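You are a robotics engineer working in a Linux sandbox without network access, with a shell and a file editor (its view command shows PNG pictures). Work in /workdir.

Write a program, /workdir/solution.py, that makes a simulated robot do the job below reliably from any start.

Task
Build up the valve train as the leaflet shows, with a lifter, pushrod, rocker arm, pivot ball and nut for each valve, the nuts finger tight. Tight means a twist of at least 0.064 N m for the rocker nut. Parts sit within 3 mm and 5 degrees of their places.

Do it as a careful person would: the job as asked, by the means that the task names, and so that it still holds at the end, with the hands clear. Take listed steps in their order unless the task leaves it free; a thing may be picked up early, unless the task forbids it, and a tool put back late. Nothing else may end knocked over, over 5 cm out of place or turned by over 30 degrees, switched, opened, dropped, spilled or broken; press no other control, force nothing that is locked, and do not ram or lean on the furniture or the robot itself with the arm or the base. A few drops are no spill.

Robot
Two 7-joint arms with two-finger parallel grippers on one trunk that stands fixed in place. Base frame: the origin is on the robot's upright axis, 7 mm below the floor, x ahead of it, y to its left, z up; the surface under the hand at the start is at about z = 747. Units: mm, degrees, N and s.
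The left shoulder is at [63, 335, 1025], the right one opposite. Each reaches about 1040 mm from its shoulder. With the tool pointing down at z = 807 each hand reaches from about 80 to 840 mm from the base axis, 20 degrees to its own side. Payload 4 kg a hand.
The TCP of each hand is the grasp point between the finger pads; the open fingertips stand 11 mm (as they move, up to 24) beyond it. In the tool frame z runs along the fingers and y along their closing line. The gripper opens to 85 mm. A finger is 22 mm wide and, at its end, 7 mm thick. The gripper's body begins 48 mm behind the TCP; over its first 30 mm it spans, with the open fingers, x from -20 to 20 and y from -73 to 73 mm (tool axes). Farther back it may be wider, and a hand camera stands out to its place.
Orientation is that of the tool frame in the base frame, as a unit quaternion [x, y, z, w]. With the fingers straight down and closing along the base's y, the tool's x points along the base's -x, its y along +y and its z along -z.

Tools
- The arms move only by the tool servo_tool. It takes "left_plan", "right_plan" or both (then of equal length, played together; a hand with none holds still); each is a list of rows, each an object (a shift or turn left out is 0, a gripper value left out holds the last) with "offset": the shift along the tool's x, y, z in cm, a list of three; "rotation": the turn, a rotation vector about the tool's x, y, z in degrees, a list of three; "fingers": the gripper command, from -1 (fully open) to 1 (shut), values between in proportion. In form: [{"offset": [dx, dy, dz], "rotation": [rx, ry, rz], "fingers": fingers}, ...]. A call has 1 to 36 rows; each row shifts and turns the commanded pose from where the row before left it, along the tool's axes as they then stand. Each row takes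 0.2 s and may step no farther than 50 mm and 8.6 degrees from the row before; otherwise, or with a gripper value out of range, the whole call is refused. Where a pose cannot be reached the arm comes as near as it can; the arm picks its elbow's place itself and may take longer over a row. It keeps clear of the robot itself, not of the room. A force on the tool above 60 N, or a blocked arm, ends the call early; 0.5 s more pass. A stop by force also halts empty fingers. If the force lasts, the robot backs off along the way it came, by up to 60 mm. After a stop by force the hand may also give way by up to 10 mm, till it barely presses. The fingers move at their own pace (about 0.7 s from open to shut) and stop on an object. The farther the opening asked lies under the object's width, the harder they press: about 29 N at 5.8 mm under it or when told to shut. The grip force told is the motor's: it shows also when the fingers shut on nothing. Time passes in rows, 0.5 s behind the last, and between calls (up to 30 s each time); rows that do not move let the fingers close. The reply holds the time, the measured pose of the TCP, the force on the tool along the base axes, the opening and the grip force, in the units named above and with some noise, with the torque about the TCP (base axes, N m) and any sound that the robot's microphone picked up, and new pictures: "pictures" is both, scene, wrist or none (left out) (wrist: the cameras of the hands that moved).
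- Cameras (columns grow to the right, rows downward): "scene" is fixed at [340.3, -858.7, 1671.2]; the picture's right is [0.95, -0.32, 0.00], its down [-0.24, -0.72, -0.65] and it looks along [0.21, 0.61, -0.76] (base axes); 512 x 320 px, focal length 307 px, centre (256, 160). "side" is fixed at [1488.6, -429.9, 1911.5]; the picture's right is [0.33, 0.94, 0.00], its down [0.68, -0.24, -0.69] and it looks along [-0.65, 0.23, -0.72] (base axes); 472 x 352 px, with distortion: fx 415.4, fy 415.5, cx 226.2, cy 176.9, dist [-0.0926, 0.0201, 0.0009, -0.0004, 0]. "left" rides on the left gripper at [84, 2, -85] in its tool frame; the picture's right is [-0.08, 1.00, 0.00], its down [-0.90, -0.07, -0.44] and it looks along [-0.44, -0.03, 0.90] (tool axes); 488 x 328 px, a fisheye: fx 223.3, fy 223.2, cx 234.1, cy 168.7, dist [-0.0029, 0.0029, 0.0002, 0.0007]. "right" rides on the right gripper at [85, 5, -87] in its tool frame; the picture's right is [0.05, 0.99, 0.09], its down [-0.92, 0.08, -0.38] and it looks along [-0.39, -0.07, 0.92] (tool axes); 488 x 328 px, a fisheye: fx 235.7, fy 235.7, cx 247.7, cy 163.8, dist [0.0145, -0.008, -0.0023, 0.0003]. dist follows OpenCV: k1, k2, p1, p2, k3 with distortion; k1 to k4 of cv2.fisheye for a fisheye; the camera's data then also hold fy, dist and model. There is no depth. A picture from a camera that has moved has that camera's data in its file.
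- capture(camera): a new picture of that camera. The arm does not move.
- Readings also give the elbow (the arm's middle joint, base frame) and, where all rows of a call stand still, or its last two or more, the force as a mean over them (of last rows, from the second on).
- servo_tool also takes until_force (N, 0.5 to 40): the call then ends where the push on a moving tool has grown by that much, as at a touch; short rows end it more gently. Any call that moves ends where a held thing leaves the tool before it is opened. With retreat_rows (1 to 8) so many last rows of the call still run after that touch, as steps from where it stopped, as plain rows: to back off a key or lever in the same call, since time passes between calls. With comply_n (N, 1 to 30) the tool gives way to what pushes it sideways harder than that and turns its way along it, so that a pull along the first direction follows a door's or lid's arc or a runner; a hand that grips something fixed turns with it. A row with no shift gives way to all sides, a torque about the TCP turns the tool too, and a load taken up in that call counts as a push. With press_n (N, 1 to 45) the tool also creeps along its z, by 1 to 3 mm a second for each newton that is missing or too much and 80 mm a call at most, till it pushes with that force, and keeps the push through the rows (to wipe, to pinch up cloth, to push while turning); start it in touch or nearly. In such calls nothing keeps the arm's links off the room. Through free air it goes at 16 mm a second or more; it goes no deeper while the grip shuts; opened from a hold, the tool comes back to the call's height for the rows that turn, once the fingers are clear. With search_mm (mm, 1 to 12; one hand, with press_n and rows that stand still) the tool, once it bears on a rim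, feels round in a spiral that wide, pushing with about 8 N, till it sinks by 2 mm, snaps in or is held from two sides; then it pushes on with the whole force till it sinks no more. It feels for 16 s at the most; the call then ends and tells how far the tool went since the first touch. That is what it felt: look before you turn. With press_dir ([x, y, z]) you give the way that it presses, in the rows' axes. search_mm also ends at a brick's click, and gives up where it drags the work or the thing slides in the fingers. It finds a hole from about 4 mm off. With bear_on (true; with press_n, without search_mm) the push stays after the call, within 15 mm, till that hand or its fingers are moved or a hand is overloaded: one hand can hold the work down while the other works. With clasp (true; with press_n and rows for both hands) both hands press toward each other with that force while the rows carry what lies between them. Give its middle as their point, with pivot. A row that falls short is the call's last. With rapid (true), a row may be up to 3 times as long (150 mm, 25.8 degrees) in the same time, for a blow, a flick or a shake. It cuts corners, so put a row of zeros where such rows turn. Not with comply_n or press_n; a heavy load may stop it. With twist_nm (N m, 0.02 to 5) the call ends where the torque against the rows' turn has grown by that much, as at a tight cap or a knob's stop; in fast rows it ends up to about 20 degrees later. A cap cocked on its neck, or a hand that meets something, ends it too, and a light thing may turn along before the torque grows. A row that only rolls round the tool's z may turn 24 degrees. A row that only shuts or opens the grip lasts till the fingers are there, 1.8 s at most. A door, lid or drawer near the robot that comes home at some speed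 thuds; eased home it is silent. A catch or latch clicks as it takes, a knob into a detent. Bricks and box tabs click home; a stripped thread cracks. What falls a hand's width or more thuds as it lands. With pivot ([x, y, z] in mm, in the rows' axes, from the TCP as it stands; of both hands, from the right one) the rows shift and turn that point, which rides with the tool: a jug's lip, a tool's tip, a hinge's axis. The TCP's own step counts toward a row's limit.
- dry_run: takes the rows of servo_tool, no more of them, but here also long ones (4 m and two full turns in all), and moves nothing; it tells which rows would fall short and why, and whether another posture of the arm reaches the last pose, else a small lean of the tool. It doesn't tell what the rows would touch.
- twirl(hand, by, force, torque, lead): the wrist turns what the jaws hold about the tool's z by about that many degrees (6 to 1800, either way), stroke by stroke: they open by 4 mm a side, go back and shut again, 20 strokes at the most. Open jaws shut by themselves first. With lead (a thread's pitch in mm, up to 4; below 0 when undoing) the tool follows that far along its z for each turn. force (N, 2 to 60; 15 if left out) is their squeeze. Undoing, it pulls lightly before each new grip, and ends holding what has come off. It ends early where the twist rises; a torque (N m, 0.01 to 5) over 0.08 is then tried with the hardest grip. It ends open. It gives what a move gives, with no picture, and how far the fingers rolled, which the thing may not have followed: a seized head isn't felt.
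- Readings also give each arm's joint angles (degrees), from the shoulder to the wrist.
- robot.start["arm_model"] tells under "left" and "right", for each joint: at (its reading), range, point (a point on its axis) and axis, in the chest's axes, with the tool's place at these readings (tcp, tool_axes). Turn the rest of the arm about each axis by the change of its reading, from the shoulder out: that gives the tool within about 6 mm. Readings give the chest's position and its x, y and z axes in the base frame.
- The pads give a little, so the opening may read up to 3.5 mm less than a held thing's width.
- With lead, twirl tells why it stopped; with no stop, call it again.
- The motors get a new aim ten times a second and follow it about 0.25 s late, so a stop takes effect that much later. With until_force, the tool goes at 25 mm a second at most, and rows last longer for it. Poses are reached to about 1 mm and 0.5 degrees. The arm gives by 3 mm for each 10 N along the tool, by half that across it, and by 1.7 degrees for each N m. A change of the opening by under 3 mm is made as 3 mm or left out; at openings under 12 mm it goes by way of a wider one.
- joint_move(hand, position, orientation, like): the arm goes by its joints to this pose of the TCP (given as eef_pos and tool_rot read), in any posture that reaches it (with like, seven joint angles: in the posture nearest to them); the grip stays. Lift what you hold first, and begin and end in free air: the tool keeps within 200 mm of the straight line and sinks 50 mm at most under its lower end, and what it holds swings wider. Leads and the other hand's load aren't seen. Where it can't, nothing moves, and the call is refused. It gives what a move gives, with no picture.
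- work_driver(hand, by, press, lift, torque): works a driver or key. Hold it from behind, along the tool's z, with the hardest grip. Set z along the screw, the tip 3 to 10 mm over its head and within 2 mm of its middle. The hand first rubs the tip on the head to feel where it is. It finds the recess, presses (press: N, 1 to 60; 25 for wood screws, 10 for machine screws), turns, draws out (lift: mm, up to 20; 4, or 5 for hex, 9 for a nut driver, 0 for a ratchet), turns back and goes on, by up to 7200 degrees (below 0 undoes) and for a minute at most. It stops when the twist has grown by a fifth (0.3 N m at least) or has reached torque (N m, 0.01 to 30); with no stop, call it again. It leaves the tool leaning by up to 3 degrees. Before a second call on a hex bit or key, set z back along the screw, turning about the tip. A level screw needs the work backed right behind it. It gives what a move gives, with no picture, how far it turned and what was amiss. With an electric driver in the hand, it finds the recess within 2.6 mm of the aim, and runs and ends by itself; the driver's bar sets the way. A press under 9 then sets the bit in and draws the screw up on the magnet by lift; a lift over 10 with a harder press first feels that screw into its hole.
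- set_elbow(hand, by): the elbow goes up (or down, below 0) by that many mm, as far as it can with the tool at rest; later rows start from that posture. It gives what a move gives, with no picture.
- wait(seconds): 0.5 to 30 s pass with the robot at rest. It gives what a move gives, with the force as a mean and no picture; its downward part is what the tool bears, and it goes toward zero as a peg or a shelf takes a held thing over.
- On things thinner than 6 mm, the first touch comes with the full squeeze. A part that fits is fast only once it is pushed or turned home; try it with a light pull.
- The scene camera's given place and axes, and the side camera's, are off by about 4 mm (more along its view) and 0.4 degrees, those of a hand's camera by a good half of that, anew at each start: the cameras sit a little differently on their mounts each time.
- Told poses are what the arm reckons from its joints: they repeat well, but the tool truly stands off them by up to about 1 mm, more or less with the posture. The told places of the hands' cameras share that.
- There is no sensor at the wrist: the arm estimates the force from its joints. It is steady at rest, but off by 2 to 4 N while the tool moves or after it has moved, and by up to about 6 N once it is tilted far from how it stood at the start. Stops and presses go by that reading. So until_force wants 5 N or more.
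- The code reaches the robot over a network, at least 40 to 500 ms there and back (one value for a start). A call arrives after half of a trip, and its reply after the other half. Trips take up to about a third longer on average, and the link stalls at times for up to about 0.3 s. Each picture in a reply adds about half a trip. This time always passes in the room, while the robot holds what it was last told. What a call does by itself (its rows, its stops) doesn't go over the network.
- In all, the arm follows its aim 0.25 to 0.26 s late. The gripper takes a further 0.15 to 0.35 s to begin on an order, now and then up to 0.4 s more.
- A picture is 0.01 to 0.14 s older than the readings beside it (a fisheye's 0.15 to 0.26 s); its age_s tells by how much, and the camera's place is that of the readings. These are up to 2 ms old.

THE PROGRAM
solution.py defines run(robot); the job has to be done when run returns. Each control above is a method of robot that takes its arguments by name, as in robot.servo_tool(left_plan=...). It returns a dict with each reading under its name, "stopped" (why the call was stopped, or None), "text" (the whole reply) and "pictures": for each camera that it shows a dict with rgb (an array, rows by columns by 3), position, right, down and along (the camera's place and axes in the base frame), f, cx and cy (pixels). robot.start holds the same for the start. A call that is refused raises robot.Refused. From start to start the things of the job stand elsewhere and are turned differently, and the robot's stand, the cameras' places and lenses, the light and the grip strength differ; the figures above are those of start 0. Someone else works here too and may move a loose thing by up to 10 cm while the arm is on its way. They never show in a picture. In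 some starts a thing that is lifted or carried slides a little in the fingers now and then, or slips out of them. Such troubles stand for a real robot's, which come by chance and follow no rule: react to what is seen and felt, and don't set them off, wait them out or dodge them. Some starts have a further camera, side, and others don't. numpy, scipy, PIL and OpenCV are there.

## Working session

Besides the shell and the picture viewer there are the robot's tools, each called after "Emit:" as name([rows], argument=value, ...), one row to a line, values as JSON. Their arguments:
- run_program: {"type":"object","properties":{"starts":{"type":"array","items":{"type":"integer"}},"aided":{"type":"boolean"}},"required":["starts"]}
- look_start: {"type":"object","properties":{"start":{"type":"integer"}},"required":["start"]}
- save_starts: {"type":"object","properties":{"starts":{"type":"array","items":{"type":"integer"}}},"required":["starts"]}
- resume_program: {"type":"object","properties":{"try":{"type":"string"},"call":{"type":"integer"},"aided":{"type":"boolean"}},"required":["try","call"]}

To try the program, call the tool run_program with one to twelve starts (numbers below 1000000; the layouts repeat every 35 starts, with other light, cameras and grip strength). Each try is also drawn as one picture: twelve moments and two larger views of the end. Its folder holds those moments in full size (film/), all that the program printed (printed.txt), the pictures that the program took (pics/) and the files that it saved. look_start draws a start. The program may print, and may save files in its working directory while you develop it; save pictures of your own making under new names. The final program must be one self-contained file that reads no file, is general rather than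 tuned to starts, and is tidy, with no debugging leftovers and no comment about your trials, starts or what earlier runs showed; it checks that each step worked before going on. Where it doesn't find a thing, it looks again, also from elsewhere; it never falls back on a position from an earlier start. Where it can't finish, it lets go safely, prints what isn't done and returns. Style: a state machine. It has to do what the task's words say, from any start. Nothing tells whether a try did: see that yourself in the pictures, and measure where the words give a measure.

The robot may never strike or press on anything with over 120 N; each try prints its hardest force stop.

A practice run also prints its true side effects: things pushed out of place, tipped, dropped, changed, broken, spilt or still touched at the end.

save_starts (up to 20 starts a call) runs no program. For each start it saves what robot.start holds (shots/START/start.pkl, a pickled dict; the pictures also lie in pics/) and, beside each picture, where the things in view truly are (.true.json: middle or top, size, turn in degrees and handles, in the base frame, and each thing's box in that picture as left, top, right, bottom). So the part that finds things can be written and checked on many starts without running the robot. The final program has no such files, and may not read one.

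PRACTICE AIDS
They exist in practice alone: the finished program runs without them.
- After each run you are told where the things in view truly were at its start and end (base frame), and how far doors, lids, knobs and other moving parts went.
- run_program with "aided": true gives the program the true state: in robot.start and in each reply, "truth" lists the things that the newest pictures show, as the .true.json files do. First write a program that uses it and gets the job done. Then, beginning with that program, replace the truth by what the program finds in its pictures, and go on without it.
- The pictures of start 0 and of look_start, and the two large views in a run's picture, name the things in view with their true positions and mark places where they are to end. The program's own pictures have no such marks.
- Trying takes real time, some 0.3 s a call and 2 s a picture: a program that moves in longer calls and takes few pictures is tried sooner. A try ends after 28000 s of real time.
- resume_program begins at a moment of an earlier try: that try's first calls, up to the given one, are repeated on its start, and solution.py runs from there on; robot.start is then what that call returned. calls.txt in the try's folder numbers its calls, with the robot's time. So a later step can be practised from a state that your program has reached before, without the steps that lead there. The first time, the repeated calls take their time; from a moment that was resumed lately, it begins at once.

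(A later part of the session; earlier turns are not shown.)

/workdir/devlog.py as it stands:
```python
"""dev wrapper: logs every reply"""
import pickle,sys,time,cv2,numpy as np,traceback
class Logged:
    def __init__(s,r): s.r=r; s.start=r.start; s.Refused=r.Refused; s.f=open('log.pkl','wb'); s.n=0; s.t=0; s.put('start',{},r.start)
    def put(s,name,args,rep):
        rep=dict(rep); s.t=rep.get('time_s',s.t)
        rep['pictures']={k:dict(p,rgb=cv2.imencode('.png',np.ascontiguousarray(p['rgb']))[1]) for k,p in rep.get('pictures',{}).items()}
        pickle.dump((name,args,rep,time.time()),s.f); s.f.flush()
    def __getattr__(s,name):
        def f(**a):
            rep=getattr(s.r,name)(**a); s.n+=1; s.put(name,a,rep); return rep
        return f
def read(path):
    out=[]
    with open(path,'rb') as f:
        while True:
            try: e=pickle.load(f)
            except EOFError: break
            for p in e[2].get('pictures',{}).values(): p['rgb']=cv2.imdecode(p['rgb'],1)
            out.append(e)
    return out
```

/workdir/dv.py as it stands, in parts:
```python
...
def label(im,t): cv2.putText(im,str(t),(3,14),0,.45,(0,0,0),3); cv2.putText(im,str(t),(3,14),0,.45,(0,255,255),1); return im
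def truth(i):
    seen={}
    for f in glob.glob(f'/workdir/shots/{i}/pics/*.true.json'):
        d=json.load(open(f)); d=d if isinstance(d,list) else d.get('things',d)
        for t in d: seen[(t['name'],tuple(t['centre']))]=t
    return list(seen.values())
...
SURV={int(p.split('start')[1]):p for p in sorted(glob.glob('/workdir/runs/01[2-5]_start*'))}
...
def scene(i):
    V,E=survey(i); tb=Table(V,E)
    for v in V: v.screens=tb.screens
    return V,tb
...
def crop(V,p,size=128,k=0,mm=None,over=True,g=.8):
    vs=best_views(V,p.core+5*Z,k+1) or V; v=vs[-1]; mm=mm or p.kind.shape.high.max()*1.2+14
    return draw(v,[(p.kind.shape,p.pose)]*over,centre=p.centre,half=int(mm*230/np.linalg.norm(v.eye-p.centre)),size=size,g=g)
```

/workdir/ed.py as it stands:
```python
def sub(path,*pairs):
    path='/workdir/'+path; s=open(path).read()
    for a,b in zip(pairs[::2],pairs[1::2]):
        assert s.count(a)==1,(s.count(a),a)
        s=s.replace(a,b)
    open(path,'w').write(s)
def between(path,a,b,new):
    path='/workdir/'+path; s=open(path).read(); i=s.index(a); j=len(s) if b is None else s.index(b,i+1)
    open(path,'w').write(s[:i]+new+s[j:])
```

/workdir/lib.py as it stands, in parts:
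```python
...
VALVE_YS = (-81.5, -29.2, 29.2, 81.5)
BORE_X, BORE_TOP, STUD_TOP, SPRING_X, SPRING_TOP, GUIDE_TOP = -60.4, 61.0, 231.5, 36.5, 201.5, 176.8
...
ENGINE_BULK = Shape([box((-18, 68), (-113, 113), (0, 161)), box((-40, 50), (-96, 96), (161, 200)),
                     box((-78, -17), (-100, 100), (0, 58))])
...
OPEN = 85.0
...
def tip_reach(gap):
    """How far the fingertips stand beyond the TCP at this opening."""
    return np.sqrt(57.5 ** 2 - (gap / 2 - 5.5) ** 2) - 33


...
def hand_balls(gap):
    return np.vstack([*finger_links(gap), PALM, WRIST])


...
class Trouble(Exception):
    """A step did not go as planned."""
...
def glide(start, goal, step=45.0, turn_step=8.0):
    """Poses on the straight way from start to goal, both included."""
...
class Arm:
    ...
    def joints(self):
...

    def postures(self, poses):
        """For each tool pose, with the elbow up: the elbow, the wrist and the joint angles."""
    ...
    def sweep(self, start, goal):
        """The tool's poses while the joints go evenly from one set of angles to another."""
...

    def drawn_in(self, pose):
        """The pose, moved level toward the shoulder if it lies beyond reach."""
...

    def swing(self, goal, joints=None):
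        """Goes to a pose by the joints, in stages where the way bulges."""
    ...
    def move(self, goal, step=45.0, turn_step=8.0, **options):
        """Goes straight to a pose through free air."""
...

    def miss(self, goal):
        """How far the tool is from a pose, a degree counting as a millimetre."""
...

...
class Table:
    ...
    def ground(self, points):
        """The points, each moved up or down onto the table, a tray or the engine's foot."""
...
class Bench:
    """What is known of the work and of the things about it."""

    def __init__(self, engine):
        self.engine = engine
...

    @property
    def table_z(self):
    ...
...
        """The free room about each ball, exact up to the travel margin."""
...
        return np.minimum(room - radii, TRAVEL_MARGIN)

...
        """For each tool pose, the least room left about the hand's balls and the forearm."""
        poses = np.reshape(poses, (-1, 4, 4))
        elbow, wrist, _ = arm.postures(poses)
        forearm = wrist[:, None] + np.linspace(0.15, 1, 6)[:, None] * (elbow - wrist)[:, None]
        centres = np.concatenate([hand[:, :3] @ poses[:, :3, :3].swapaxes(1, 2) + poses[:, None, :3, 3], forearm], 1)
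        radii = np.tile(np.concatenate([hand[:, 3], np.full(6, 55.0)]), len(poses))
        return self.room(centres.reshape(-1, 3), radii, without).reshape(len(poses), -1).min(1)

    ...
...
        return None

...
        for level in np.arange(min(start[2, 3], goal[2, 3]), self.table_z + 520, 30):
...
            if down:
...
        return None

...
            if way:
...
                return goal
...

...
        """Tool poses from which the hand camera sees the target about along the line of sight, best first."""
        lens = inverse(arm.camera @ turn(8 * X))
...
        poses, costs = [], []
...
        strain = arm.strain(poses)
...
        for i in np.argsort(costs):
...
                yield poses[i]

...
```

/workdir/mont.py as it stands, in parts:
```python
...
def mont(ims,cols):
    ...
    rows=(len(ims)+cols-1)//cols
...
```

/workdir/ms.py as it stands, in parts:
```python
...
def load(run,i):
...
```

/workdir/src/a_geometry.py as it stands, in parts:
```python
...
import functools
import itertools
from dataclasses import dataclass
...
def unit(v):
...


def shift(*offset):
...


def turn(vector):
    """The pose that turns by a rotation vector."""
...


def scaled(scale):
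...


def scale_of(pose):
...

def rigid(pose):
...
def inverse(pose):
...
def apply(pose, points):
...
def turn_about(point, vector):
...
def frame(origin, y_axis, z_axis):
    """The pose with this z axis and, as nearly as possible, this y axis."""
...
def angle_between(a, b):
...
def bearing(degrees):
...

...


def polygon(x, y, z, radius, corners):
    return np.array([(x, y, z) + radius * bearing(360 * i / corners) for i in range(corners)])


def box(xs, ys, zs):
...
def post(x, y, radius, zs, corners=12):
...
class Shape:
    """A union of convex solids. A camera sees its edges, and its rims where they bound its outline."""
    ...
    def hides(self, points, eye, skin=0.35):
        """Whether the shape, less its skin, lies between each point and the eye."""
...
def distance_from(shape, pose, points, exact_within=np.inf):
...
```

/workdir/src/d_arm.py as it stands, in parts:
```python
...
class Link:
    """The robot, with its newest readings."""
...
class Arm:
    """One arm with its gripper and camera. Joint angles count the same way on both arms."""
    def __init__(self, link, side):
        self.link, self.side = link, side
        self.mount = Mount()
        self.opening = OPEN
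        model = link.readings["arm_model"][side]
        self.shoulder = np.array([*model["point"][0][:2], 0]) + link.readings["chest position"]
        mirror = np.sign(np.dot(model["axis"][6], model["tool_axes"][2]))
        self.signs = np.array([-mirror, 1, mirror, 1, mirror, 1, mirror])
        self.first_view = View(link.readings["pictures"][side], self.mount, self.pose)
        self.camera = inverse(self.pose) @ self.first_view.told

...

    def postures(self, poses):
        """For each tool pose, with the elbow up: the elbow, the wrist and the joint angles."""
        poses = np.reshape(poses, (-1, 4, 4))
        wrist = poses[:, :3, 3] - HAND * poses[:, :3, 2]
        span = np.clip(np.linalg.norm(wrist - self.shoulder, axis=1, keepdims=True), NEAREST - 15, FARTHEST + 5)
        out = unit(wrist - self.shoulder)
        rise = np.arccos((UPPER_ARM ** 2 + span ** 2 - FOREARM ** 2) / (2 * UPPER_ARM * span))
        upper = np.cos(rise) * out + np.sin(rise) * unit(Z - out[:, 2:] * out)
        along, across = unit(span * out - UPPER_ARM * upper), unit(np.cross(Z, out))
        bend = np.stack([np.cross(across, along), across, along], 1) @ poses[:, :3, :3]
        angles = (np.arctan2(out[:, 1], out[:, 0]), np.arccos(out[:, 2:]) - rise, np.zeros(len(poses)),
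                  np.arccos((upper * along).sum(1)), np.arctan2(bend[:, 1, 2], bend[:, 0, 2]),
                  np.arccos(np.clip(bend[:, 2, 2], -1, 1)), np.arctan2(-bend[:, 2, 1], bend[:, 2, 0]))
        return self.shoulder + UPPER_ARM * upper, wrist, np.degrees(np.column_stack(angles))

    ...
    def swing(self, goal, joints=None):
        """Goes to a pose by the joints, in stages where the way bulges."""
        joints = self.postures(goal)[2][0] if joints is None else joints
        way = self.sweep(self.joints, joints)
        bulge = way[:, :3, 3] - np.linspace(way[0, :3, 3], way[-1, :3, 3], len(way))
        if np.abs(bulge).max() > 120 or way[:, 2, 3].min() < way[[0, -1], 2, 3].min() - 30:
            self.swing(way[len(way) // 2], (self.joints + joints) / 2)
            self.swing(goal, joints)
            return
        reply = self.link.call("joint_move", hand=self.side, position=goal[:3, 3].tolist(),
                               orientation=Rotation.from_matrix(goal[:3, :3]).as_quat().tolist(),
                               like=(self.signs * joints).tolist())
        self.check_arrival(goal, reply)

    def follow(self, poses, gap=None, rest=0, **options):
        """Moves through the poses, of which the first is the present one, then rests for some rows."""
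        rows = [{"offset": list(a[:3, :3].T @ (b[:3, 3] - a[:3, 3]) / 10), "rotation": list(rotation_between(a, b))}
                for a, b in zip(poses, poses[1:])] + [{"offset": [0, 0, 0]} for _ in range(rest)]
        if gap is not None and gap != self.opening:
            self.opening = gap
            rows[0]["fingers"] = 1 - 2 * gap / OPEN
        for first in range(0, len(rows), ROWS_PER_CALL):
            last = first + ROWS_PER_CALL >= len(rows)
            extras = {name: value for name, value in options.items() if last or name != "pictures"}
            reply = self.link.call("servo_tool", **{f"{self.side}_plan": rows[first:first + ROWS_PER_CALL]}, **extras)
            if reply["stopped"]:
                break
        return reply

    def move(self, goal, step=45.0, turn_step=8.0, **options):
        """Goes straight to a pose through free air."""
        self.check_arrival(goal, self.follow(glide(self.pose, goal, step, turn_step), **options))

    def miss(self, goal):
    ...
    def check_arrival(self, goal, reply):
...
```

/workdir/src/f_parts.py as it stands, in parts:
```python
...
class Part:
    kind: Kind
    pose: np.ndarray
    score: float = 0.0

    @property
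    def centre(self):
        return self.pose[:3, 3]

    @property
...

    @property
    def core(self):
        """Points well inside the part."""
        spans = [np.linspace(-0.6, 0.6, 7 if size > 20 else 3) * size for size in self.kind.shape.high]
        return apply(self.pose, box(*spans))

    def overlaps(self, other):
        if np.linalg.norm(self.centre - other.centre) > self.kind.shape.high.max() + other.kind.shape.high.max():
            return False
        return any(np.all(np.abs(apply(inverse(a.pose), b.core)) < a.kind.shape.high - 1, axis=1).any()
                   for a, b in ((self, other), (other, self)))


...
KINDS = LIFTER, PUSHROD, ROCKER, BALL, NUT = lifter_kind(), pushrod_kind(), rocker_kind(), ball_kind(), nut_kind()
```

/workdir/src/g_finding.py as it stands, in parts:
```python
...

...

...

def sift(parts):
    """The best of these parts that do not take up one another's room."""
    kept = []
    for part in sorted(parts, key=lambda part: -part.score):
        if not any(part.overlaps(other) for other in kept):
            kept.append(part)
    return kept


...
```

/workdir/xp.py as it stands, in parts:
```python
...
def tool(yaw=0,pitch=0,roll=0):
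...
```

View /workdir/v/a.png

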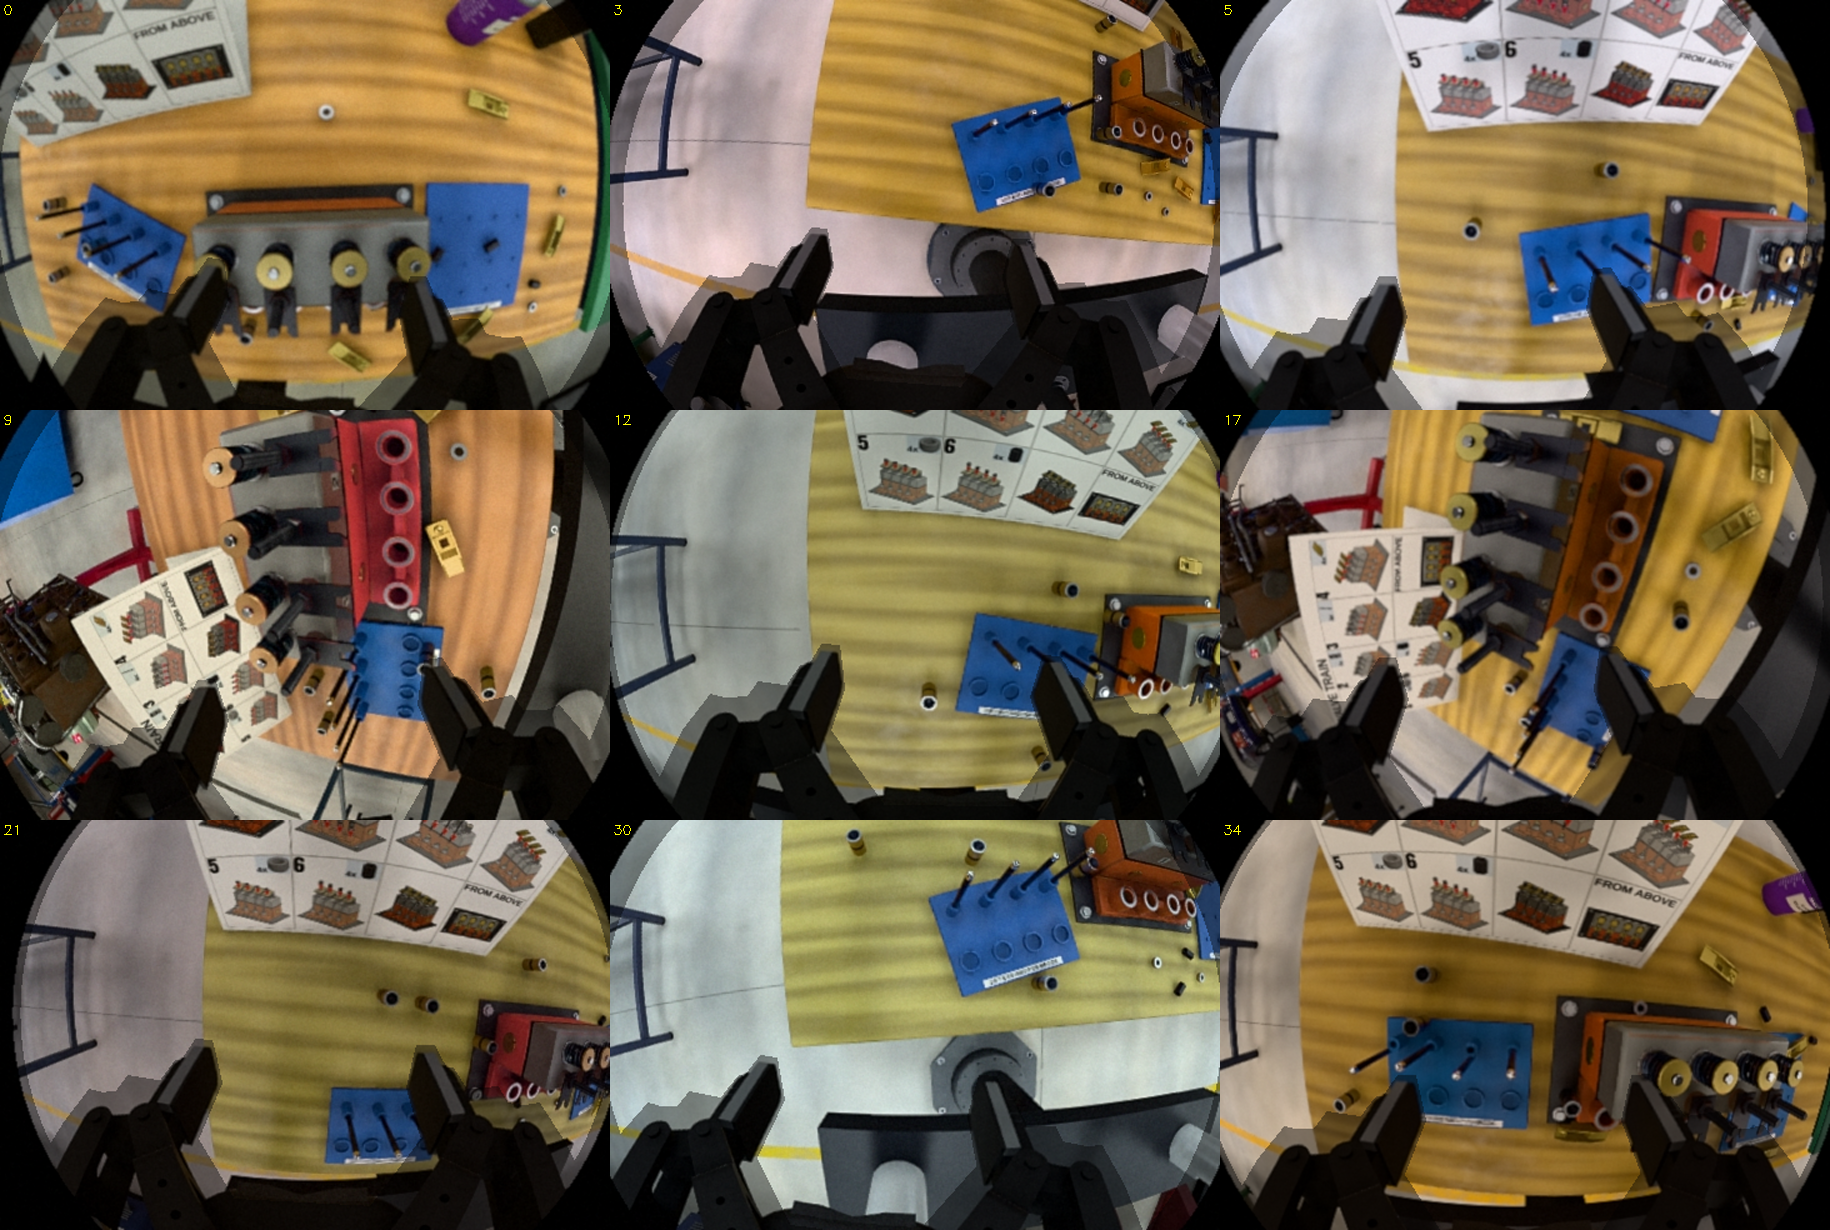

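```bash
cd /workdir && cat > src/h_bench.py <<'E'
# ---------------------------------------------------------------------------- free room

TRAVEL_MARGIN = 16.0
UNSURVEYED = Shape([box((-2000, 2000), (-2000, 2000), (0, 260))])
TRUNK = Shape([box((-50, 170), (-460, 460), (650, 760)), post(0, 0, 45, (760, 2000)),
               post(60, 330, 60, (760, 1090)), post(60, -330, 60, (760, 1090))])


class Bench:
    """What is known of the work and of the things about it."""

    def __init__(self, engine):
        self.engine = engine
        self.table = None
        self.loose, self.fitted = [], {}

    @property
    def table_z(self):
        return self.engine[2, 3]

    def solids(self, without=None):
        fixtures = self.table.screens if self.table else [(UNSURVEYED, self.engine)]
        parts = [part for part in (*self.loose, *self.fitted.values()) if part is not without]
        return fixtures + [(part.kind.shape, part.pose) for part in parts if part.score > LIKELY]

    def room(self, centres, radii, without=None):
        """The free room about each ball, exact up to the travel margin."""
        room, reach = centres[:, 2] - self.table_z, radii + TRAVEL_MARGIN
        low, high = centres.min(0) - reach.max(), centres.max(0) + reach.max()
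        for shape, pose in [(TRUNK, np.eye(4)), *self.solids(without)] + ([self.table.clutter] if self.table else []):
            corners = apply(pose, box(*zip(shape.low, shape.high)))
            if (corners.min(0) < high).all() and (corners.max(0) > low).all():
                near = np.maximum(corners.min(0) - centres, centres - corners.max(0)).max(1) < reach
                room[near] = np.minimum(room[near], distance_from(shape, pose, centres[near], reach[near]))
        return np.minimum(room - radii, TRAVEL_MARGIN)

    def clearance(self, arm, poses, hand, without=None):
        """For each tool pose, the least room left about the hand's balls and the forearm."""
        poses = np.reshape(poses, (-1, 4, 4))
        elbow, wrist, _ = arm.postures(poses)
        forearm = wrist[:, None] + np.linspace(0.15, 1, 6)[:, None] * (elbow - wrist)[:, None]
        centres = np.concatenate([hand[:, :3] @ poses[:, :3, :3].swapaxes(1, 2) + poses[:, None, :3, 3], forearm], 1)
        radii = np.tile(np.concatenate([hand[:, 3], np.full(6, 55.0)]), len(poses))
        return self.room(centres.reshape(-1, 3), radii, without).reshape(len(poses), -1).min(1)

    def can_glide(self, arm, start, goal, hand, margin, without=None):
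        poses = glide(start, goal, 10, 4)
        return arm.can_glide(poses) and self.clearance(arm, poses, hand, without).min() >= margin

    def climb(self, arm, pose, level, hand):
        """The corners of a free way from a tool pose to open air at a level; None if there is none."""
        for back in (0, 40, 90):
            porch = pose @ shift(0, 0, -back)
            top = arm.drawn_in(shift(0, 0, level - porch[2, 3]) @ porch) if level > porch[2, 3] else porch
            at_pose, at_porch, at_top = self.clearance(arm, [pose, porch, top], hand) - 1
            if (at_top >= TRAVEL_MARGIN - 2 and self.can_glide(arm, pose, porch, hand, min(at_pose, 4))
                    and self.can_glide(arm, porch, top, hand, min(at_porch, 8))):
                return [pose, porch, top]
        return None

    def route(self, arm, goal):
        """The lowest free way to a tool pose, as its way up and its way down; None if there is none."""
        start, hand = arm.pose, arm.hand
        margin = min(*self.clearance(arm, [start, goal], hand) - 1, 8)
        if arm.miss(goal) < 60 and self.can_glide(arm, start, goal, hand, margin):
            return [start, goal], [goal]
        for level in np.arange(min(start[2, 3], goal[2, 3]), self.table_z + 520, 30):
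            up = self.climb(arm, start, level, hand)
            down = up and self.climb(arm, goal, level, hand)
            if down:
                across = arm.sweep(*arm.postures([up[-1], down[-1]])[2])
                if self.clearance(arm, across, hand).min() >= TRAVEL_MARGIN - 3:
                    return up, down[::-1]
        return None

    def travel(self, arm, goals):
        """Takes the tool to the first of these poses that a free way leads to, and gives that pose."""
        for goal in itertools.islice(goals, 6):
            way = self.route(arm, goal)
            if way:
                arm.move(*way[0][1:])
                arm.swing(way[1][0])
                arm.move(*way[1][1:])
                return goal
        raise Trouble(f"no free way for the {arm.side} hand")

    def vantages(self, arm, target, distance, sight, facing):
        """Tool poses from which the hand camera sees the target about along the line of sight, best first."""
        lens = inverse(arm.camera @ turn(8 * X))
        leans = [(0, 0), *itertools.product((10, 20, 30, 42), range(0, 360, 30))]
        poses, costs = [], []
        for (tilt, around), farther in itertools.product(leans, (0, 50, 110)):
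            eye = frame(target, Y, sight) @ turn(tilt * bearing(around)) @ shift(0, 0, -distance - farther)
            aims = apply(inverse(self.engine), np.vstack([polygon(*target, 10, 4), eye[:3, 3]]))
            cameras = eye @ spins(18)
            poses.append(cameras @ lens)
            costs.append(tilt + 0.4 * farther + 100 * ENGINE_BULK.hides(aims[:-1], aims[-1]).mean()
                         - 18 * cameras[:, :3, 1] @ facing)
        poses, costs = np.concatenate(poses), np.concatenate(costs)
        strain = arm.strain(poses)
        costs += 8 * strain + 0.05 * np.abs(arm.postures(poses)[2][:, 6] - arm.joints[6])
        for i in np.argsort(costs):
            if strain[i] < 0.9 and self.clearance(arm, poses[i], arm.hand)[0] >= TRAVEL_MARGIN - 1:
                yield poses[i]

    def look(self, arm):
        view = arm.look()
        view.screens = self.table.screens if self.table else []
        return view

    def look_at(self, arm, target, distance, sight=-Z, facing=0 * X):
        self.travel(arm, self.vantages(arm, target, distance, sight, facing))
        return self.look(arm)
E
cat > src/i_planning.py <<'E'
# ---------------------------------------------------------------------------- planning

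PAD_HALF_WIDTH, TIP_CLEARANCE, HOVER, STEEPEST = 11.0, 1.5, 45.0, 60


@dataclass
class Fitting:
    """How a kind of part is held and where it goes; poses are those for a valve at y = 0."""
    pinches: list
    symmetries: np.ndarray
    seat: np.ndarray
    stations: list


def pinches(points, directions, width, cost=0.0):
    """Ways to pinch a part, as (point between the pads, closing line, width, cost)."""
    return [(point, direction, width, cost) for point in points for direction in directions]


def fitting(ways, symmetries, seat, hover, release):
    return Fitting(ways, symmetries, seat, [shift(hover * Z) @ seat, shift(release * Z) @ seat])


def pushrod_at(lean, lift=0.0):
    return shift(BORE_X, 0, 76.3 + lift) @ turn(lean * Y) @ shift(0, 0, 66.4)


def fittings():
    around, either_end = polygon(0, 0, 0, 1, 24), np.concatenate([spins(24), spins(24) @ turn(180 * Y)])
    return {
        LIFTER: fitting(pinches([17 * Z], around, 21.5) + pinches([-17 * Z], around[::2], 21.5, 30),
                        spins(24), shift(BORE_X, 0, 54.2), 42, 7),
        PUSHROD: Fitting(pinches([60 * Z, -60 * Z], around, 7.9), either_end, pushrod_at(16),
                         [pushrod_at(4, 20), pushrod_at(4), pushrod_at(14, 1)]),
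        ROCKER: fitting(pinches([Z - 4 * X], (Y, -Y), 26.3) + pinches([Z - 16 * X, Z + 10 * X], (Y, -Y), 26.3, 8)
                        + pinches([2 * Z - 29 * X, 2 * Z + 27 * X], (Y, -Y), 26.3, 20)
                        + pinches([Z], (X, -X), 77.7, 50) + pinches([-5 * X], (Z, -Z), 18.2),
                        spins(1), shift(5.6, 0, 209), 41, 0),
        BALL: fitting(pinches([3.5 * Z], around, 19.5), spins(24), shift(0, 0, 208), 38, 19),
        NUT: fitting(pinches([3 * Z, -3 * Z], around[::4], 16.2) + pinches([3 * Z, -3 * Z], around[2::4], 18.7, 4)
                     + pinches([0 * Z], (Z, -Z), 24.4, 10), either_end, shift(0, 0, 227), 26, 8),
    }


FITTINGS = fittings()


@dataclass
class Plan:
    """Which hand takes a part, how, and to which valve; with no valve it is only set down more handily."""
    cost: float
    arm: Arm
    part: Part
    tool: np.ndarray
    width: float
    opening: int
    valve: int = None


def on_valve(engine, valve, pose):
    return engine @ shift(0, VALVE_YS[valve], 0) @ pose


def grasps(part):
    """Tool poses that pinch the part above the ground it lies on, with their widths and costs."""
    pitch, aside, short = box(range(-STEEPEST, STEEPEST + 1, 5), (-3, 0, 3, 6, 8), (0, 2.5)).T
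    pitches = np.array([turn(angle * Y) for angle in pitch])
    sine, cosine = np.abs(pitches[:, 0, 2]), pitches[:, 2, 2]
    tools, widths, costs = [np.zeros((0, 4, 4))], [[]], [[]]
    for point, direction, width, cost in FITTINGS[part.kind].pinches:
        point, line_ = apply(part.pose, point), unit(part.pose[:3, :3] @ direction)
        width *= scale_of(part.pose)
        if abs(line_[2]) < 0.45 and width < OPEN - 3 and point[2] > part.centre[2] - 12:
            height = point[2] - part.bottom - TIP_CLEARANCE - abs(line_[2]) * (width / 2 + 10)
            depth = np.minimum((height - (PAD_HALF_WIDTH - aside) * sine) / cosine, 9) - short
            inset = np.minimum(depth, PAD_HALF_WIDTH - np.abs(aside))
            poses = frame(point, line_, line_[2] * line_ - Z) @ pitches
            poses[:, :3, 3] += ((np.where(pitch < 0, -1, 1) * aside)[:, None] * poses[:, :3, 0]
                                + (depth - tip_reach(width))[:, None] * poses[:, :3, 2])
            cost += 0.004 * pitch ** 2 + 0.8 * (9 - inset) ** 2 + 0.3 * np.abs(aside) + 100 * abs(line_[2])
            tools.append(poses[inset > 1.5])
            costs.append(cost[inset > 1.5])
            widths.append(np.full(len(costs[-1]), width))
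    return map(np.concatenate, (tools, widths, costs))


def seatings(bench, arm, held, width, valve):
    """The costs and turns in which a held part can go to its seat, best first."""
    ways = FITTINGS[held.kind]
    stations = np.array([on_valve(bench.engine, valve, station) for station in ways.stations])
    tools = stations @ ways.symmetries[:, None] @ inverse(held.pose)
    strain = arm.strain(tools).reshape(len(tools), -1).max(1)
    askew = 1 - np.abs(tools[:, 0, :3, 1] @ unit(bench.engine[:3, 1]))
    costs = 12 * strain + (40 if held.kind is PUSHROD else 5) * askew
    for i in np.argsort(costs):
        if (strain[i] < 0.95 and tools[i, 0, 2, 2] < 0 and arm.can_glide(tools[i])
                and bench.clearance(arm, tools[i], hand_balls(round(width + 10))).min() > 2.5):
            yield costs[i], ways.symmetries[i]


def resting_turn(held):
    """The tool's turn for setting a held part down, and the tilt that the part is then left with."""
    axis = unit(held.pose[:3, 2])
    up = unit(axis[2] * axis - Z + 1e-3 * X) if held.kind in (PUSHROD, NUT) else axis
    lean = angle_between(up, -Z)
    hinge = unit(np.cross(up, -Z) + 1e-6 * Y)
    return turn(180 * Y) @ turn(min(lean, STEEPEST) * hinge), max(lean - STEEPEST, 0)


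def best_plan(bench, arm, part, valves):
    """The cheapest way for this arm to take the part to one of the valves, or with none just to take it."""
    tools, widths, costs = grasps(part)
    hovers = tools @ shift(0, 0, -HOVER)
    strain = np.maximum(arm.strain(tools), arm.strain(hovers))
    holds = inverse(tools) @ part.pose
    costs = costs + 12 * strain
    if not valves:
        costs += [2 * resting_turn(Part(part.kind, hold))[1] for hold in holds]
    options = [(costs[i] + extra, i, min(round(widths[i] + slack), OPEN), margin)
               for i in np.flatnonzero(strain < 0.95) for extra, slack, margin in ((0, 16, 4.5), (15, 8, 1.5))]
    destinations = {}
    for cost, i, opening, margin in sorted(options):
        valve = None
        if valves:
            key = tuple(holds[i, [0, 2, 1], [2, 2, 1]].round(2)[:3 if part.kind is ROCKER else 2]), holds[i, 2, 3] // 8
            if key not in destinations:
                held = Part(part.kind, holds[i])
                destinations[key] = next(((extra, valve) for valve in valves
                                          for extra, _ in seatings(bench, arm, held, widths[i], valve)), None)
            if destinations[key] is None:
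                continue
            cost, valve = cost + destinations[key][0], destinations[key][1]
        way = [tools[i], *(shift(4 * Z) @ glide(tools[i], hovers[i], 12))]
        room = bench.clearance(arm, way, hand_balls(opening), part)
        if room[0] > 0.5 and room[1:].min() > margin:
            return Plan(cost, arm, part, tools[i], widths[i], opening, valve)
    return None
E
python - <<'E'
from ed import *
sub('src/a_geometry.py','''def polygon(x''','''def spins(count):
    """So many turns about z, evenly spaced."""
    return np.array([turn(360 * i / count * Z) for i in range(count)])


def polygon(x''')
sub('src/g_finding.py','SURE, DOUBTFUL = 0.7, 0.33','SURE, LIKELY, DOUBTFUL = 0.7, 0.5, 0.33')
sub('src/f_parts.py','''    @property
    def core(self):''','''    @property
    def bottom(self):
        return apply(self.pose, self.kind.shape.corners)[:, 2].min()

    @property
    def core(self):''')
E
python - <<'E'
from dv import *
import collections
for k in ('lifter','ball','rocker arm','pushrod','nut'):
    print(k,[(i,t['tilt']) for i in range(35) for t in truth(i) if k in t['name'] and (t['tilt']>2 and (k!='nut' or t['tilt']!=90))])
E
```

```text
lifter [(7, 90)]
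ball [(2, 38), (11, 57), (13, 57), (17, 57), (18, 90), (28, 90), (32, 57)]
rocker arm [(0, 3), (3, 15), (3, 20), (6, 19), (7, 23), (9, 15), (11, 21), (11, 16), (12, 6), (14, 6), (15, 6), (23, 19), (27, 14), (28, 5), (28, 4), (29, 14), (31, 5), (32, 20), (34, 23)]
pushrod [(8, 3), (16, 5), (34, 5), (34, 7)]
nut []
```

```bash
cd /workdir && python - <<'E'
from ed import *
sub('src/d_arm.py','''        self.opening = OPEN
        model''','''        self.opening, self.held = OPEN, None
        model''',
'''    def postures(self, poses):''','''    @property
    def hand(self):
        """Balls that cover the hand and the part that it holds."""
        own = hand_balls(round(self.gap))
        return np.vstack([own, self.held.balls]) if self.held else own

    def postures(self, poses):''',
'''        joints = self.postures(goal)[2][0] if joints is None else joints
''','''        if self.miss(goal) < 5:
            return
        joints = self.postures(goal)[2][0] if joints is None else joints
''',
'''    def move(self, goal, step=45.0, turn_step=8.0, **options):
        """Goes straight to a pose through free air."""
        self.check_arrival(goal, self.follow(glide(self.pose, goal, step, turn_step), **options))
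''','''    def move(self, *goals, step=25.0, **options):
        """Goes straight from pose to pose through free air."""
        poses = [self.pose]
        for goal in goals:
            if not np.allclose(goal, poses[-1]):
                poses += list(glide(poses[-1], goal, step)[1:])
        if len(poses) > 1:
            self.check_arrival(goals[-1], self.follow(poses, **options))

    def settle(self, goal):
        """Closes in on a nearby pose."""
        for _ in range(3):
            if self.miss(goal) > 0.35:
                self.move(goal, step=10, rest=1)

    def feel(self, goal, step=1.0, force=5.0):
        """Moves slowly toward a pose, and tells whether a touch came first."""
        return bool(self.follow(glide(self.pose, goal, step, step), until_force=force)["stopped"])

    def open_to(self, gap):
        self.follow([], gap=gap, rest=2)
''',
'''        if gap is not None and gap != self.opening:
            self.opening = gap
            rows''','''        if gap is not None:
            rows''',
'self.opening, self.held = OPEN, None','self.held = None')
sub('src/f_parts.py','''    def overlaps(self''','''    @property
    def balls(self):
        """Balls (x, y, z, radius) that cover the part."""
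        sizes = self.kind.shape.high
        radius = np.hypot(*np.sort(sizes)[:2])
        end = np.eye(3)[sizes.argmax()] * max(sizes.max() - 0.7 * radius, 0)
        return np.column_stack([apply(self.pose, np.linspace(-end, end, 9)), np.full(9, radius)])

    def overlaps(self''')
sub('src/g_finding.py','''def sift(parts):''','''def settled(table, part):
    """The part, set square on the ground if it is seen to lie nearly so."""
    pose = part.pose
    if part.kind in (LIFTER, PUSHROD, BALL):
        pose = frame(part.centre, np.cross(Z, pose[:3, 2] + 1e-6 * X), pose[:3, 2]) @ scaled(scale_of(pose))
    ups = np.vstack([Z, -Z, polygon(0, 0, 0, 1, 6 if part.kind is NUT else 4)]) @ rigid(pose)[:3, :3].T
    up = ups[ups[:, 2].argmax()]
    if angle_between(up, Z) < 120 / part.kind.shape.high.max():
        pose = turn_about(part.centre, angle_between(up, Z) * unit(np.cross(up, Z))) @ pose
    sunk = table.ground(part.core)[:, 2] - Part(part.kind, pose).bottom
    sunk = sunk[np.abs(sunk).argmin()]
    return Part(part.kind, shift(sunk * (abs(sunk) < 3) * Z) @ pose, part.score)


def sift(parts):''')
E
cat >> dv.py <<'E'
class FakeRobot:
    def __init__(s,d): s.start=d
def bench_of(i):
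    V,tb=scene(i); b=Bench(tb.engine); b.table=tb
    P=[settled(tb,Part(KINDS[k],p,s)) for k,p,s in pickle.load(open(f'/workdir/cache/p{i}.pkl','rb'))]
    b.loose=[p for k in KINDS for p in [q for q in P if q.kind is k][:4] if p.score>.48]
    link=Link(FakeRobot(start(i))); return V,b,[Arm(link,s) for s in('left','right')]
def describe(b,pl):
    if pl is None: return '-'
    z=pl.tool[:3,2]; return '%s c%.0f p%+.0f o%d v%s'%(pl.arm.side[0],pl.cost,np.sign(pl.tool[2,0])*angle_between(z,-Z),pl.opening-pl.width,pl.valve)
E
cat > t16.py <<'E'
from dv import *
from multiprocessing import Pool
def one(i):
    cv2.setNumThreads(1); V,b,arms=bench_of(i); t=time.time(); out=[]; ims=[]
    for k in KINDS:
        for p in [q for q in b.loose if q.kind is k]:
            t1=time.time(); pl=[best_plan(b,a,p,[1,2,0,3]) for a in arms]
            c=min([x.cost for x in pl if x],default=99)
            if c>45 or len(sys.argv)==2:
                st=[best_plan(b,a,p,[]) for a in arms]
                out.append('%d %s %s s%.2f tilt%d | %s | %s | %.1fs'%(i,k.name[:3],apply(inverse(b.engine),p.centre).round(),p.score,angle_between(p.pose[:3,2],Z),' ; '.join(describe(b,x) for x in pl),' ; '.join(describe(b,x) for x in st),time.time()-t1))
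                if not any(st): ims.append(label(crop(V,p,size=200,mm=60,over=False),'%d %s'%(i,k.name[:3])))
        b.loose=[q for q in b.loose if q.kind is not k]
        for v in range(4): b.fitted[k,v]=Part(k,on_valve(b.engine,v,FITTINGS[k].seat),1)
    return '\n'.join(out+['   (%d: %.0fs)'%(i,time.time()-t)]),ims
R=Pool(2).map(one,list(map(int,sys.argv[1:])) or sorted(SURV)); print('\n'.join(r[0] for r in R))
ims=sum((r[1] for r in R),[])
if ims: cv2.imwrite('v/a.png',mont(ims,8))
E
export OMP_NUM_THREADS=1; time python t16.py 0
```

```text
0 lif [-130.  102.   25.] s1.14 tilt0 | l c10 p-5 o15 v1 ; r c9 p-5 o15 v2 | l c0 p+0 o15 vNone ; r c0 p+0 o15 vNone | 1.1s
0 lif [-54. 482.  25.] s1.01 tilt0 | l c10 p-5 o15 v1 ; r c3 p+20 o15 v0 | l c0 p+0 o15 vNone ; r c2 p+20 o15 vNone | 0.9s
0 lif [ 81. 456.  25.] s0.93 tilt0 | l c10 p-5 o15 v1 ; r c8 p+40 o15 v1 | l c0 p+0 o15 vNone ; r c6 p+40 o15 vNone | 0.8s
0 lif [  8. 352.  35.] s0.85 tilt0 | l c10 p-5 o15 v1 ; r c3 p+20 o15 v0 | l c0 p+0 o15 vNone ; r c1 p+15 o15 vNone | 1.1s
0 pus [ 27. 269.  80.] s0.95 tilt1 | l c7 p+10 o16 v3 ; r c2 p+15 o16 v1 | l c4 p-30 o16 vNone ; r c4 p+30 o16 vNone | 0.8s
0 pus [ 50. 313.  80.] s0.88 tilt0 | l c10 p+10 o16 v3 ; r c2 p+20 o16 v1 | l c4 p+30 o16 vNone ; r c4 p+30 o16 vNone | 0.8s
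0 pus [ 74. 358.  80.] s0.84 tilt0 | l c10 p+10 o16 v3 ; r c3 p+25 o16 v1 | l c4 p+30 o16 vNone ; r c4 p+30 o16 vNone | 0.8s
0 pus [  4. 224.  80.] s0.83 tilt0 | l c10 p+10 o16 v3 ; r c2 p-5 o16 v1 | l c4 p+30 o16 vNone ; r c4 p+30 o16 vNone | 0.8s
0 roc [-198.  -58.    9.] s0.83 tilt0 | l c10 p-10 o16 v3 ; r c0 p-0 o16 v1 | l c0 p+0 o16 vNone ; r c0 p-0 o16 vNone | 0.3s
0 roc [ -14. -453.    9.] s0.82 tilt0 | - ; r c0 p+0 o16 v1 | - ; r c0 p+0 o16 vNone | 0.3s
0 roc [ 208. -287.    9.] s0.81 tilt0 | - ; r c64 p+15 o8 v1 | - ; r c59 p+15 o8 vNone | 0.3s
0 roc [-166. -286.    9.] s0.77 tilt0 | l c21 p-40 o16 v1 ; r c0 p-0 o16 v1 | l c21 p-40 o16 vNone ; r c0 p-0 o16 vNone | 0.3s
0 piv [188. -27.   6.] s1.01 tilt0 | l c27 p+55 o15 v1 ; r c11 p+15 o15 v1 | l c27 p+55 o15 vNone ; r c11 p+15 o15 vNone | 0.6s
0 piv [-190. -184.    6.] s0.99 tilt0 | l c15 p+15 o15 v2 ; r c2 p-0 o15 v1 | l c11 p+15 o15 vNone ; r c2 p-0 o15 vNone | 0.5s
0 piv [-156. -425.    6.] s0.89 tilt0 | - ; r c2 p+0 o15 v1 | - ; r c2 p+0 o15 vNone | 0.5s
0 piv [  69. -467.    6.] s0.80 tilt0 | - ; r c5 p-5 o15 v1 | - ; r c5 p-5 o15 vNone | 0.5s
0 nut [ -15. -288.   18.] s0.98 tilt90 | l c41 p+50 o15 v1 ; r c17 p+5 o15 v1 | l c41 p+50 o15 vNone ; r c13 p+5 o15 vNone | 0.3s
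0 nut [ -21. -188.   18.] s0.84 tilt90 | l c43 p+35 o7 v1 ; r c17 p-0 o15 v0 | l c43 p+35 o7 vNone ; r c9 p-0 o15 vNone | 0.6s
0 nut [-106. -416.    8.] s0.84 tilt90 | - ; r c17 p+0 o15 v0 | - ; r c9 p+0 o15 vNone | 0.2s
0 nut [-94. -97.  22.] s0.63 tilt13 | l c50 p-31 o7 v1 ; r c74 p+0 o8 v1 | l c50 p-31 o7 vNone ; r c128 p+0 o8 vNone | 69.0s
   (0: 81s)
real	1m21.723s
user	1m21.554s
sys	0m0.144s
```

```bash
cd /workdir && python - <<'E'
from ed import *
between('src/i_planning.py','def seatings(',None,'''def lean_cost(tools):
    return 0.004 * np.degrees(np.arccos(np.clip(-tools[:, 2, 2], -1, 1))) ** 2


def seatings(bench, arm, held, width, valves):
    """The ways in which a held part can go to a seat, as (cost, valve, the part's turn), best first."""
    ways = FITTINGS[held.kind]
    choices = list(itertools.product(valves, ways.symmetries))
    tools = np.array([on_valve(bench.engine, valve, ways.stations) @ spin for valve, spin in choices])
    tools = tools @ inverse(held.pose)
    strain = arm.strain(tools).reshape(len(tools), -1).max(1)
    askew = 1 - np.abs(tools[:, 0, :3, 1] @ unit(bench.engine[:3, 1]))
    costs = 12 * strain + lean_cost(tools[:, 0]) + (60 if held.kind is PUSHROD else 8) * askew
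    possible = (strain < 0.95) & (tools[:, 0, 2, 2] < -0.2)
    for i in sorted(np.flatnonzero(possible), key=costs.__getitem__)[:4 * len(valves) + 8]:
        if arm.can_glide(tools[i]) and bench.clearance(arm, tools[i], hand_balls(round(width + 10))).min() > 2.5:
            yield costs[i], *choices[i]


def resting_turn(held):
    """The tool's turn for setting a held part down, and the tilt that the part is then left with."""
    axis = unit(held.pose[:3, 2])
    up = unit(axis[2] * axis - Z + 1e-3 * X) if held.kind in (PUSHROD, NUT) else axis
    lean = angle_between(up, -Z)
    hinge = unit(np.cross(up, -Z) + 1e-6 * Y)
    return turn(180 * Y) @ turn(min(lean, STEEPEST) * hinge), max(lean - STEEPEST, 0)


def best_plan(bench, arm, part, valves):
    """The cheapest way for this arm to take the part to one of the valves, or with none just to take it."""
    tools, widths, costs = grasps(part)
    hovers = shift(4 * Z) @ tools[:, None] @ [shift(0, 0, -back) for back in np.linspace(0, HOVER, 5)]
    strain = np.maximum(arm.strain(tools), arm.strain(hovers[:, -1]))
    holds = [Part(part.kind, pose) for pose in inverse(tools) @ part.pose]
    queue = [(costs[i] + 12 * strain[i], i, 0, None) for i in np.flatnonzero(strain < 0.95)]
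    heapq.heapify(queue)
    destinations = {}
    while queue:
        cost, i, slack, valve = heapq.heappop(queue)
        if slack:
            opening = min(round(widths[i] + slack), OPEN)
            if (bench.clearance(arm, tools[i], hand_balls(opening), part)[0] > 0.5
                    and bench.clearance(arm, hovers[i], hand_balls(opening), part).min() > slack / 4):
                return Plan(cost, arm, part, tools[i], widths[i], opening, valve)
            continue
        alike = *(8 * holds[i].pose[:3, 2]).round(), part.kind is ROCKER and holds[i].pose[1, 1].round()
        if alike not in destinations:
            destinations[alike] = (next(seatings(bench, arm, holds[i], widths[i], valves), None) if valves
                                   else (2 * resting_turn(holds[i])[1], None))
        if destinations[alike]:
            extra, valve = destinations[alike][:2]
            heapq.heappush(queue, (cost + extra, i, 16, valve))
            heapq.heappush(queue, (cost + extra + 15, i, 8, valve))
    return None
''')
sub('src/i_planning.py','cost += 0.004 * pitch ** 2 + 0.8','cost += lean_cost(poses) + 0.8')
sub('src/a_geometry.py','import itertools','import heapq\nimport itertools')
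E
export OMP_NUM_THREADS=1; time timeout 550 python t16.py
```

```text
0 roc [ 208. -287.    9.] s0.81 tilt0 | - ; r c68 p+15 o8 v1 | - ; r c59 p+15 o8 vNone | 0.0s
0 nut [ -21. -188.   18.] s0.84 tilt90 | l c57 p-40 o7 v1 ; r c50 p+30 o15 v3 | l c45 p-40 o7 vNone ; r c9 p-0 o15 vNone | 1.0s
0 nut [-94. -97.  22.] s0.63 tilt13 | l c48 p+36 o15 v1 ; r c75 p+0 o8 v1 | l c42 p-36 o15 vNone ; r c129 p+0 o8 vNone | 21.3s
   (0: 25s)
1 roc [   5. -150.   18.] s1.02 tilt4 | - ; r c72 p-15 o9 v1 | - ; r c63 p-15 o9 vNone | 9.0s
1 piv [ -68. -130.   16.] s0.66 tilt36 | - ; - | - ; - | 5.7s
1 nut [-150.   -7.    9.] s0.98 tilt90 | l c80 p-23 o15 v0 ; r c83 p-51 o15 v1 | l c13 p+0 o16 vNone ; r c16 p+0 o16 vNone | 0.3s
   (1: 27s)
2 roc [ 35. 130.  18.] s0.99 tilt3 | l c82 p-25 o12 v1 ; - | l c72 p-35 o12 vNone ; - | 10.0s
   (2: 15s)
3 nut [-207. -434.    8.] s0.89 tilt89 | - ; r c48 p-45 o15 v0 | l c54 p+60 o16 vNone ; r c16 p-5 o15 vNone | 0.2s
3 nut [  -8. -226.   18.] s0.55 tilt90 | - ; r c47 p-25 o15 v3 | l c32 p+25 o16 vNone ; r c17 p+0 o16 vNone | 0.6s
   (3: 6s)
   (4: 7s)
5 roc [-111.  -60.    9.] s1.15 tilt0 | - ; - | - ; - | 13.0s
   (5: 21s)
6 nut [-181. -319.    5.] s0.87 tilt90 | l c52 p-35 o16 v0 ; r c52 p-35 o16 v1 | l c20 p+0 o16 vNone ; r c20 p+0 o16 vNone | 1.1s
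   (6: 5s)
7 nut [-138. -188.    8.] s0.86 tilt90 | l c71 p-45 o8 v1 ; r c67 p-40 o8 v1 | l c60 p-40 o8 vNone ; r c40 p+0 o8 vNone | 2.0s
   (7: 9s)
8 nut [-108.   65.    8.] s1.03 tilt90 | - ; - | l c21 p-5 o16 vNone ; r c25 p-5 o16 vNone | 2.5s
   (8: 12s)
9 roc [  68. -146.   19.] s0.86 tilt174 | - ; - | l c269 p-5 o15 vNone ; r c211 p-30 o15 vNone | 1.5s
   (9: 13s)
10 nut [ 114. -168.    8.] s0.71 tilt89 | l c48 p+50 o15 v1 ; - | l c39 p-40 o15 vNone ; r c11 p+0 o15 vNone | 0.2s
10 nut [-115. -463.    8.] s0.64 tilt89 | l c45 p-45 o15 v1 ; r c56 p-45 o15 v1 | l c36 p-40 o15 vNone ; r c11 p+0 o15 vNone | 0.3s
   (10: 9s)
11 lif [ 66. 212.  25.] s1.15 tilt0 | - ; - | - ; - | 19.4s
11 lif [ 64. 251.  25.] s1.00 tilt0 | - ; - | - ; - | 18.7s
11 roc [-108.   28.   11.] s1.03 tilt8 | l c70 p+0 o3 v1 ; r c69 p+0 o3 v1 | l c61 p+0 o3 vNone ; r c61 p+0 o3 vNone | 9.3s
   (11: 51s)
12 nut [-178. -436.    8.] s0.94 tilt90 | - ; r c56 p-20 o16 v0 | - ; r c9 p+0 o16 vNone | 0.2s
   (12: 4s)
13 lif [ 87. 326.  25.] s0.99 tilt0 | - ; - | l c12 p-5 o15 vNone ; - | 3.9s
13 roc [ 200. -194.    9.] s0.92 tilt0 | - ; - | - ; r c63 p+30 o4 vNone | 0.0s
   (13: 7s)
16 piv [-93. -14.  14.] s0.97 tilt0 | l c60 p-15 o8 v2 ; - | l c57 p-25 o8 vNone ; - | 31.2s
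   (16: 43s)
17 roc [  14. -133.   18.] s1.13 tilt4 | - ; - | - ; - | 6.8s
17 nut [ -70. -378.    8.] s0.80 tilt89 | l c51 p+35 o8 v1 ; r c50 p-45 o8 v1 | l c39 p+35 o8 vNone ; r c34 p+0 o8 vNone | 0.7s
   (17: 11s)
21 nut [  68. -273.    8.] s0.96 tilt89 | l c54 p+35 o8 v1 ; r c54 p+25 o8 v2 | l c42 p+35 o8 vNone ; r c15 p-0 o15 vNone | 0.7s
21 nut [-107.   16.    8.] s0.75 tilt90 | l c71 p+35 o8 v1 ; - | l c59 p+35 o8 vNone ; - | 4.3s
   (21: 9s)
   (25: 3s)
30 nut [ 83. -95.  16.] s0.73 tilt89 | - ; - | - ; - | 3.0s
30 nut [  18. -128.   16.] s0.59 tilt89 | - ; - | - ; - | 3.3s
   (30: 10s)
32 pus [ -92. -112.    8.] s0.50 tilt89 | l c66 p+15 o16 v1 ; - | l c34 p+0 o16 vNone ; r c34 p+0 o16 vNone | 0.5s
32 roc [99. 24. 12.] s1.08 tilt13 | l c75 p-15 o7 v2 ; - | l c67 p-15 o7 vNone ; - | 4.4s
   (32: 16s)
34 roc [-108.   98.   14.] s0.97 tilt7 | l c78 p-16 o7 v3 ; r c87 p-36 o7 v1 | l c73 p-45 o15 vNone ; r c83 p-36 o7 vNone | 7.5s
34 piv [77. 39. 14.] s0.95 tilt0 | - ; - | - ; - | 28.6s
   (34: 49s)
real	3m36.993s
user	6m4.439s
sys	0m0.709s
```

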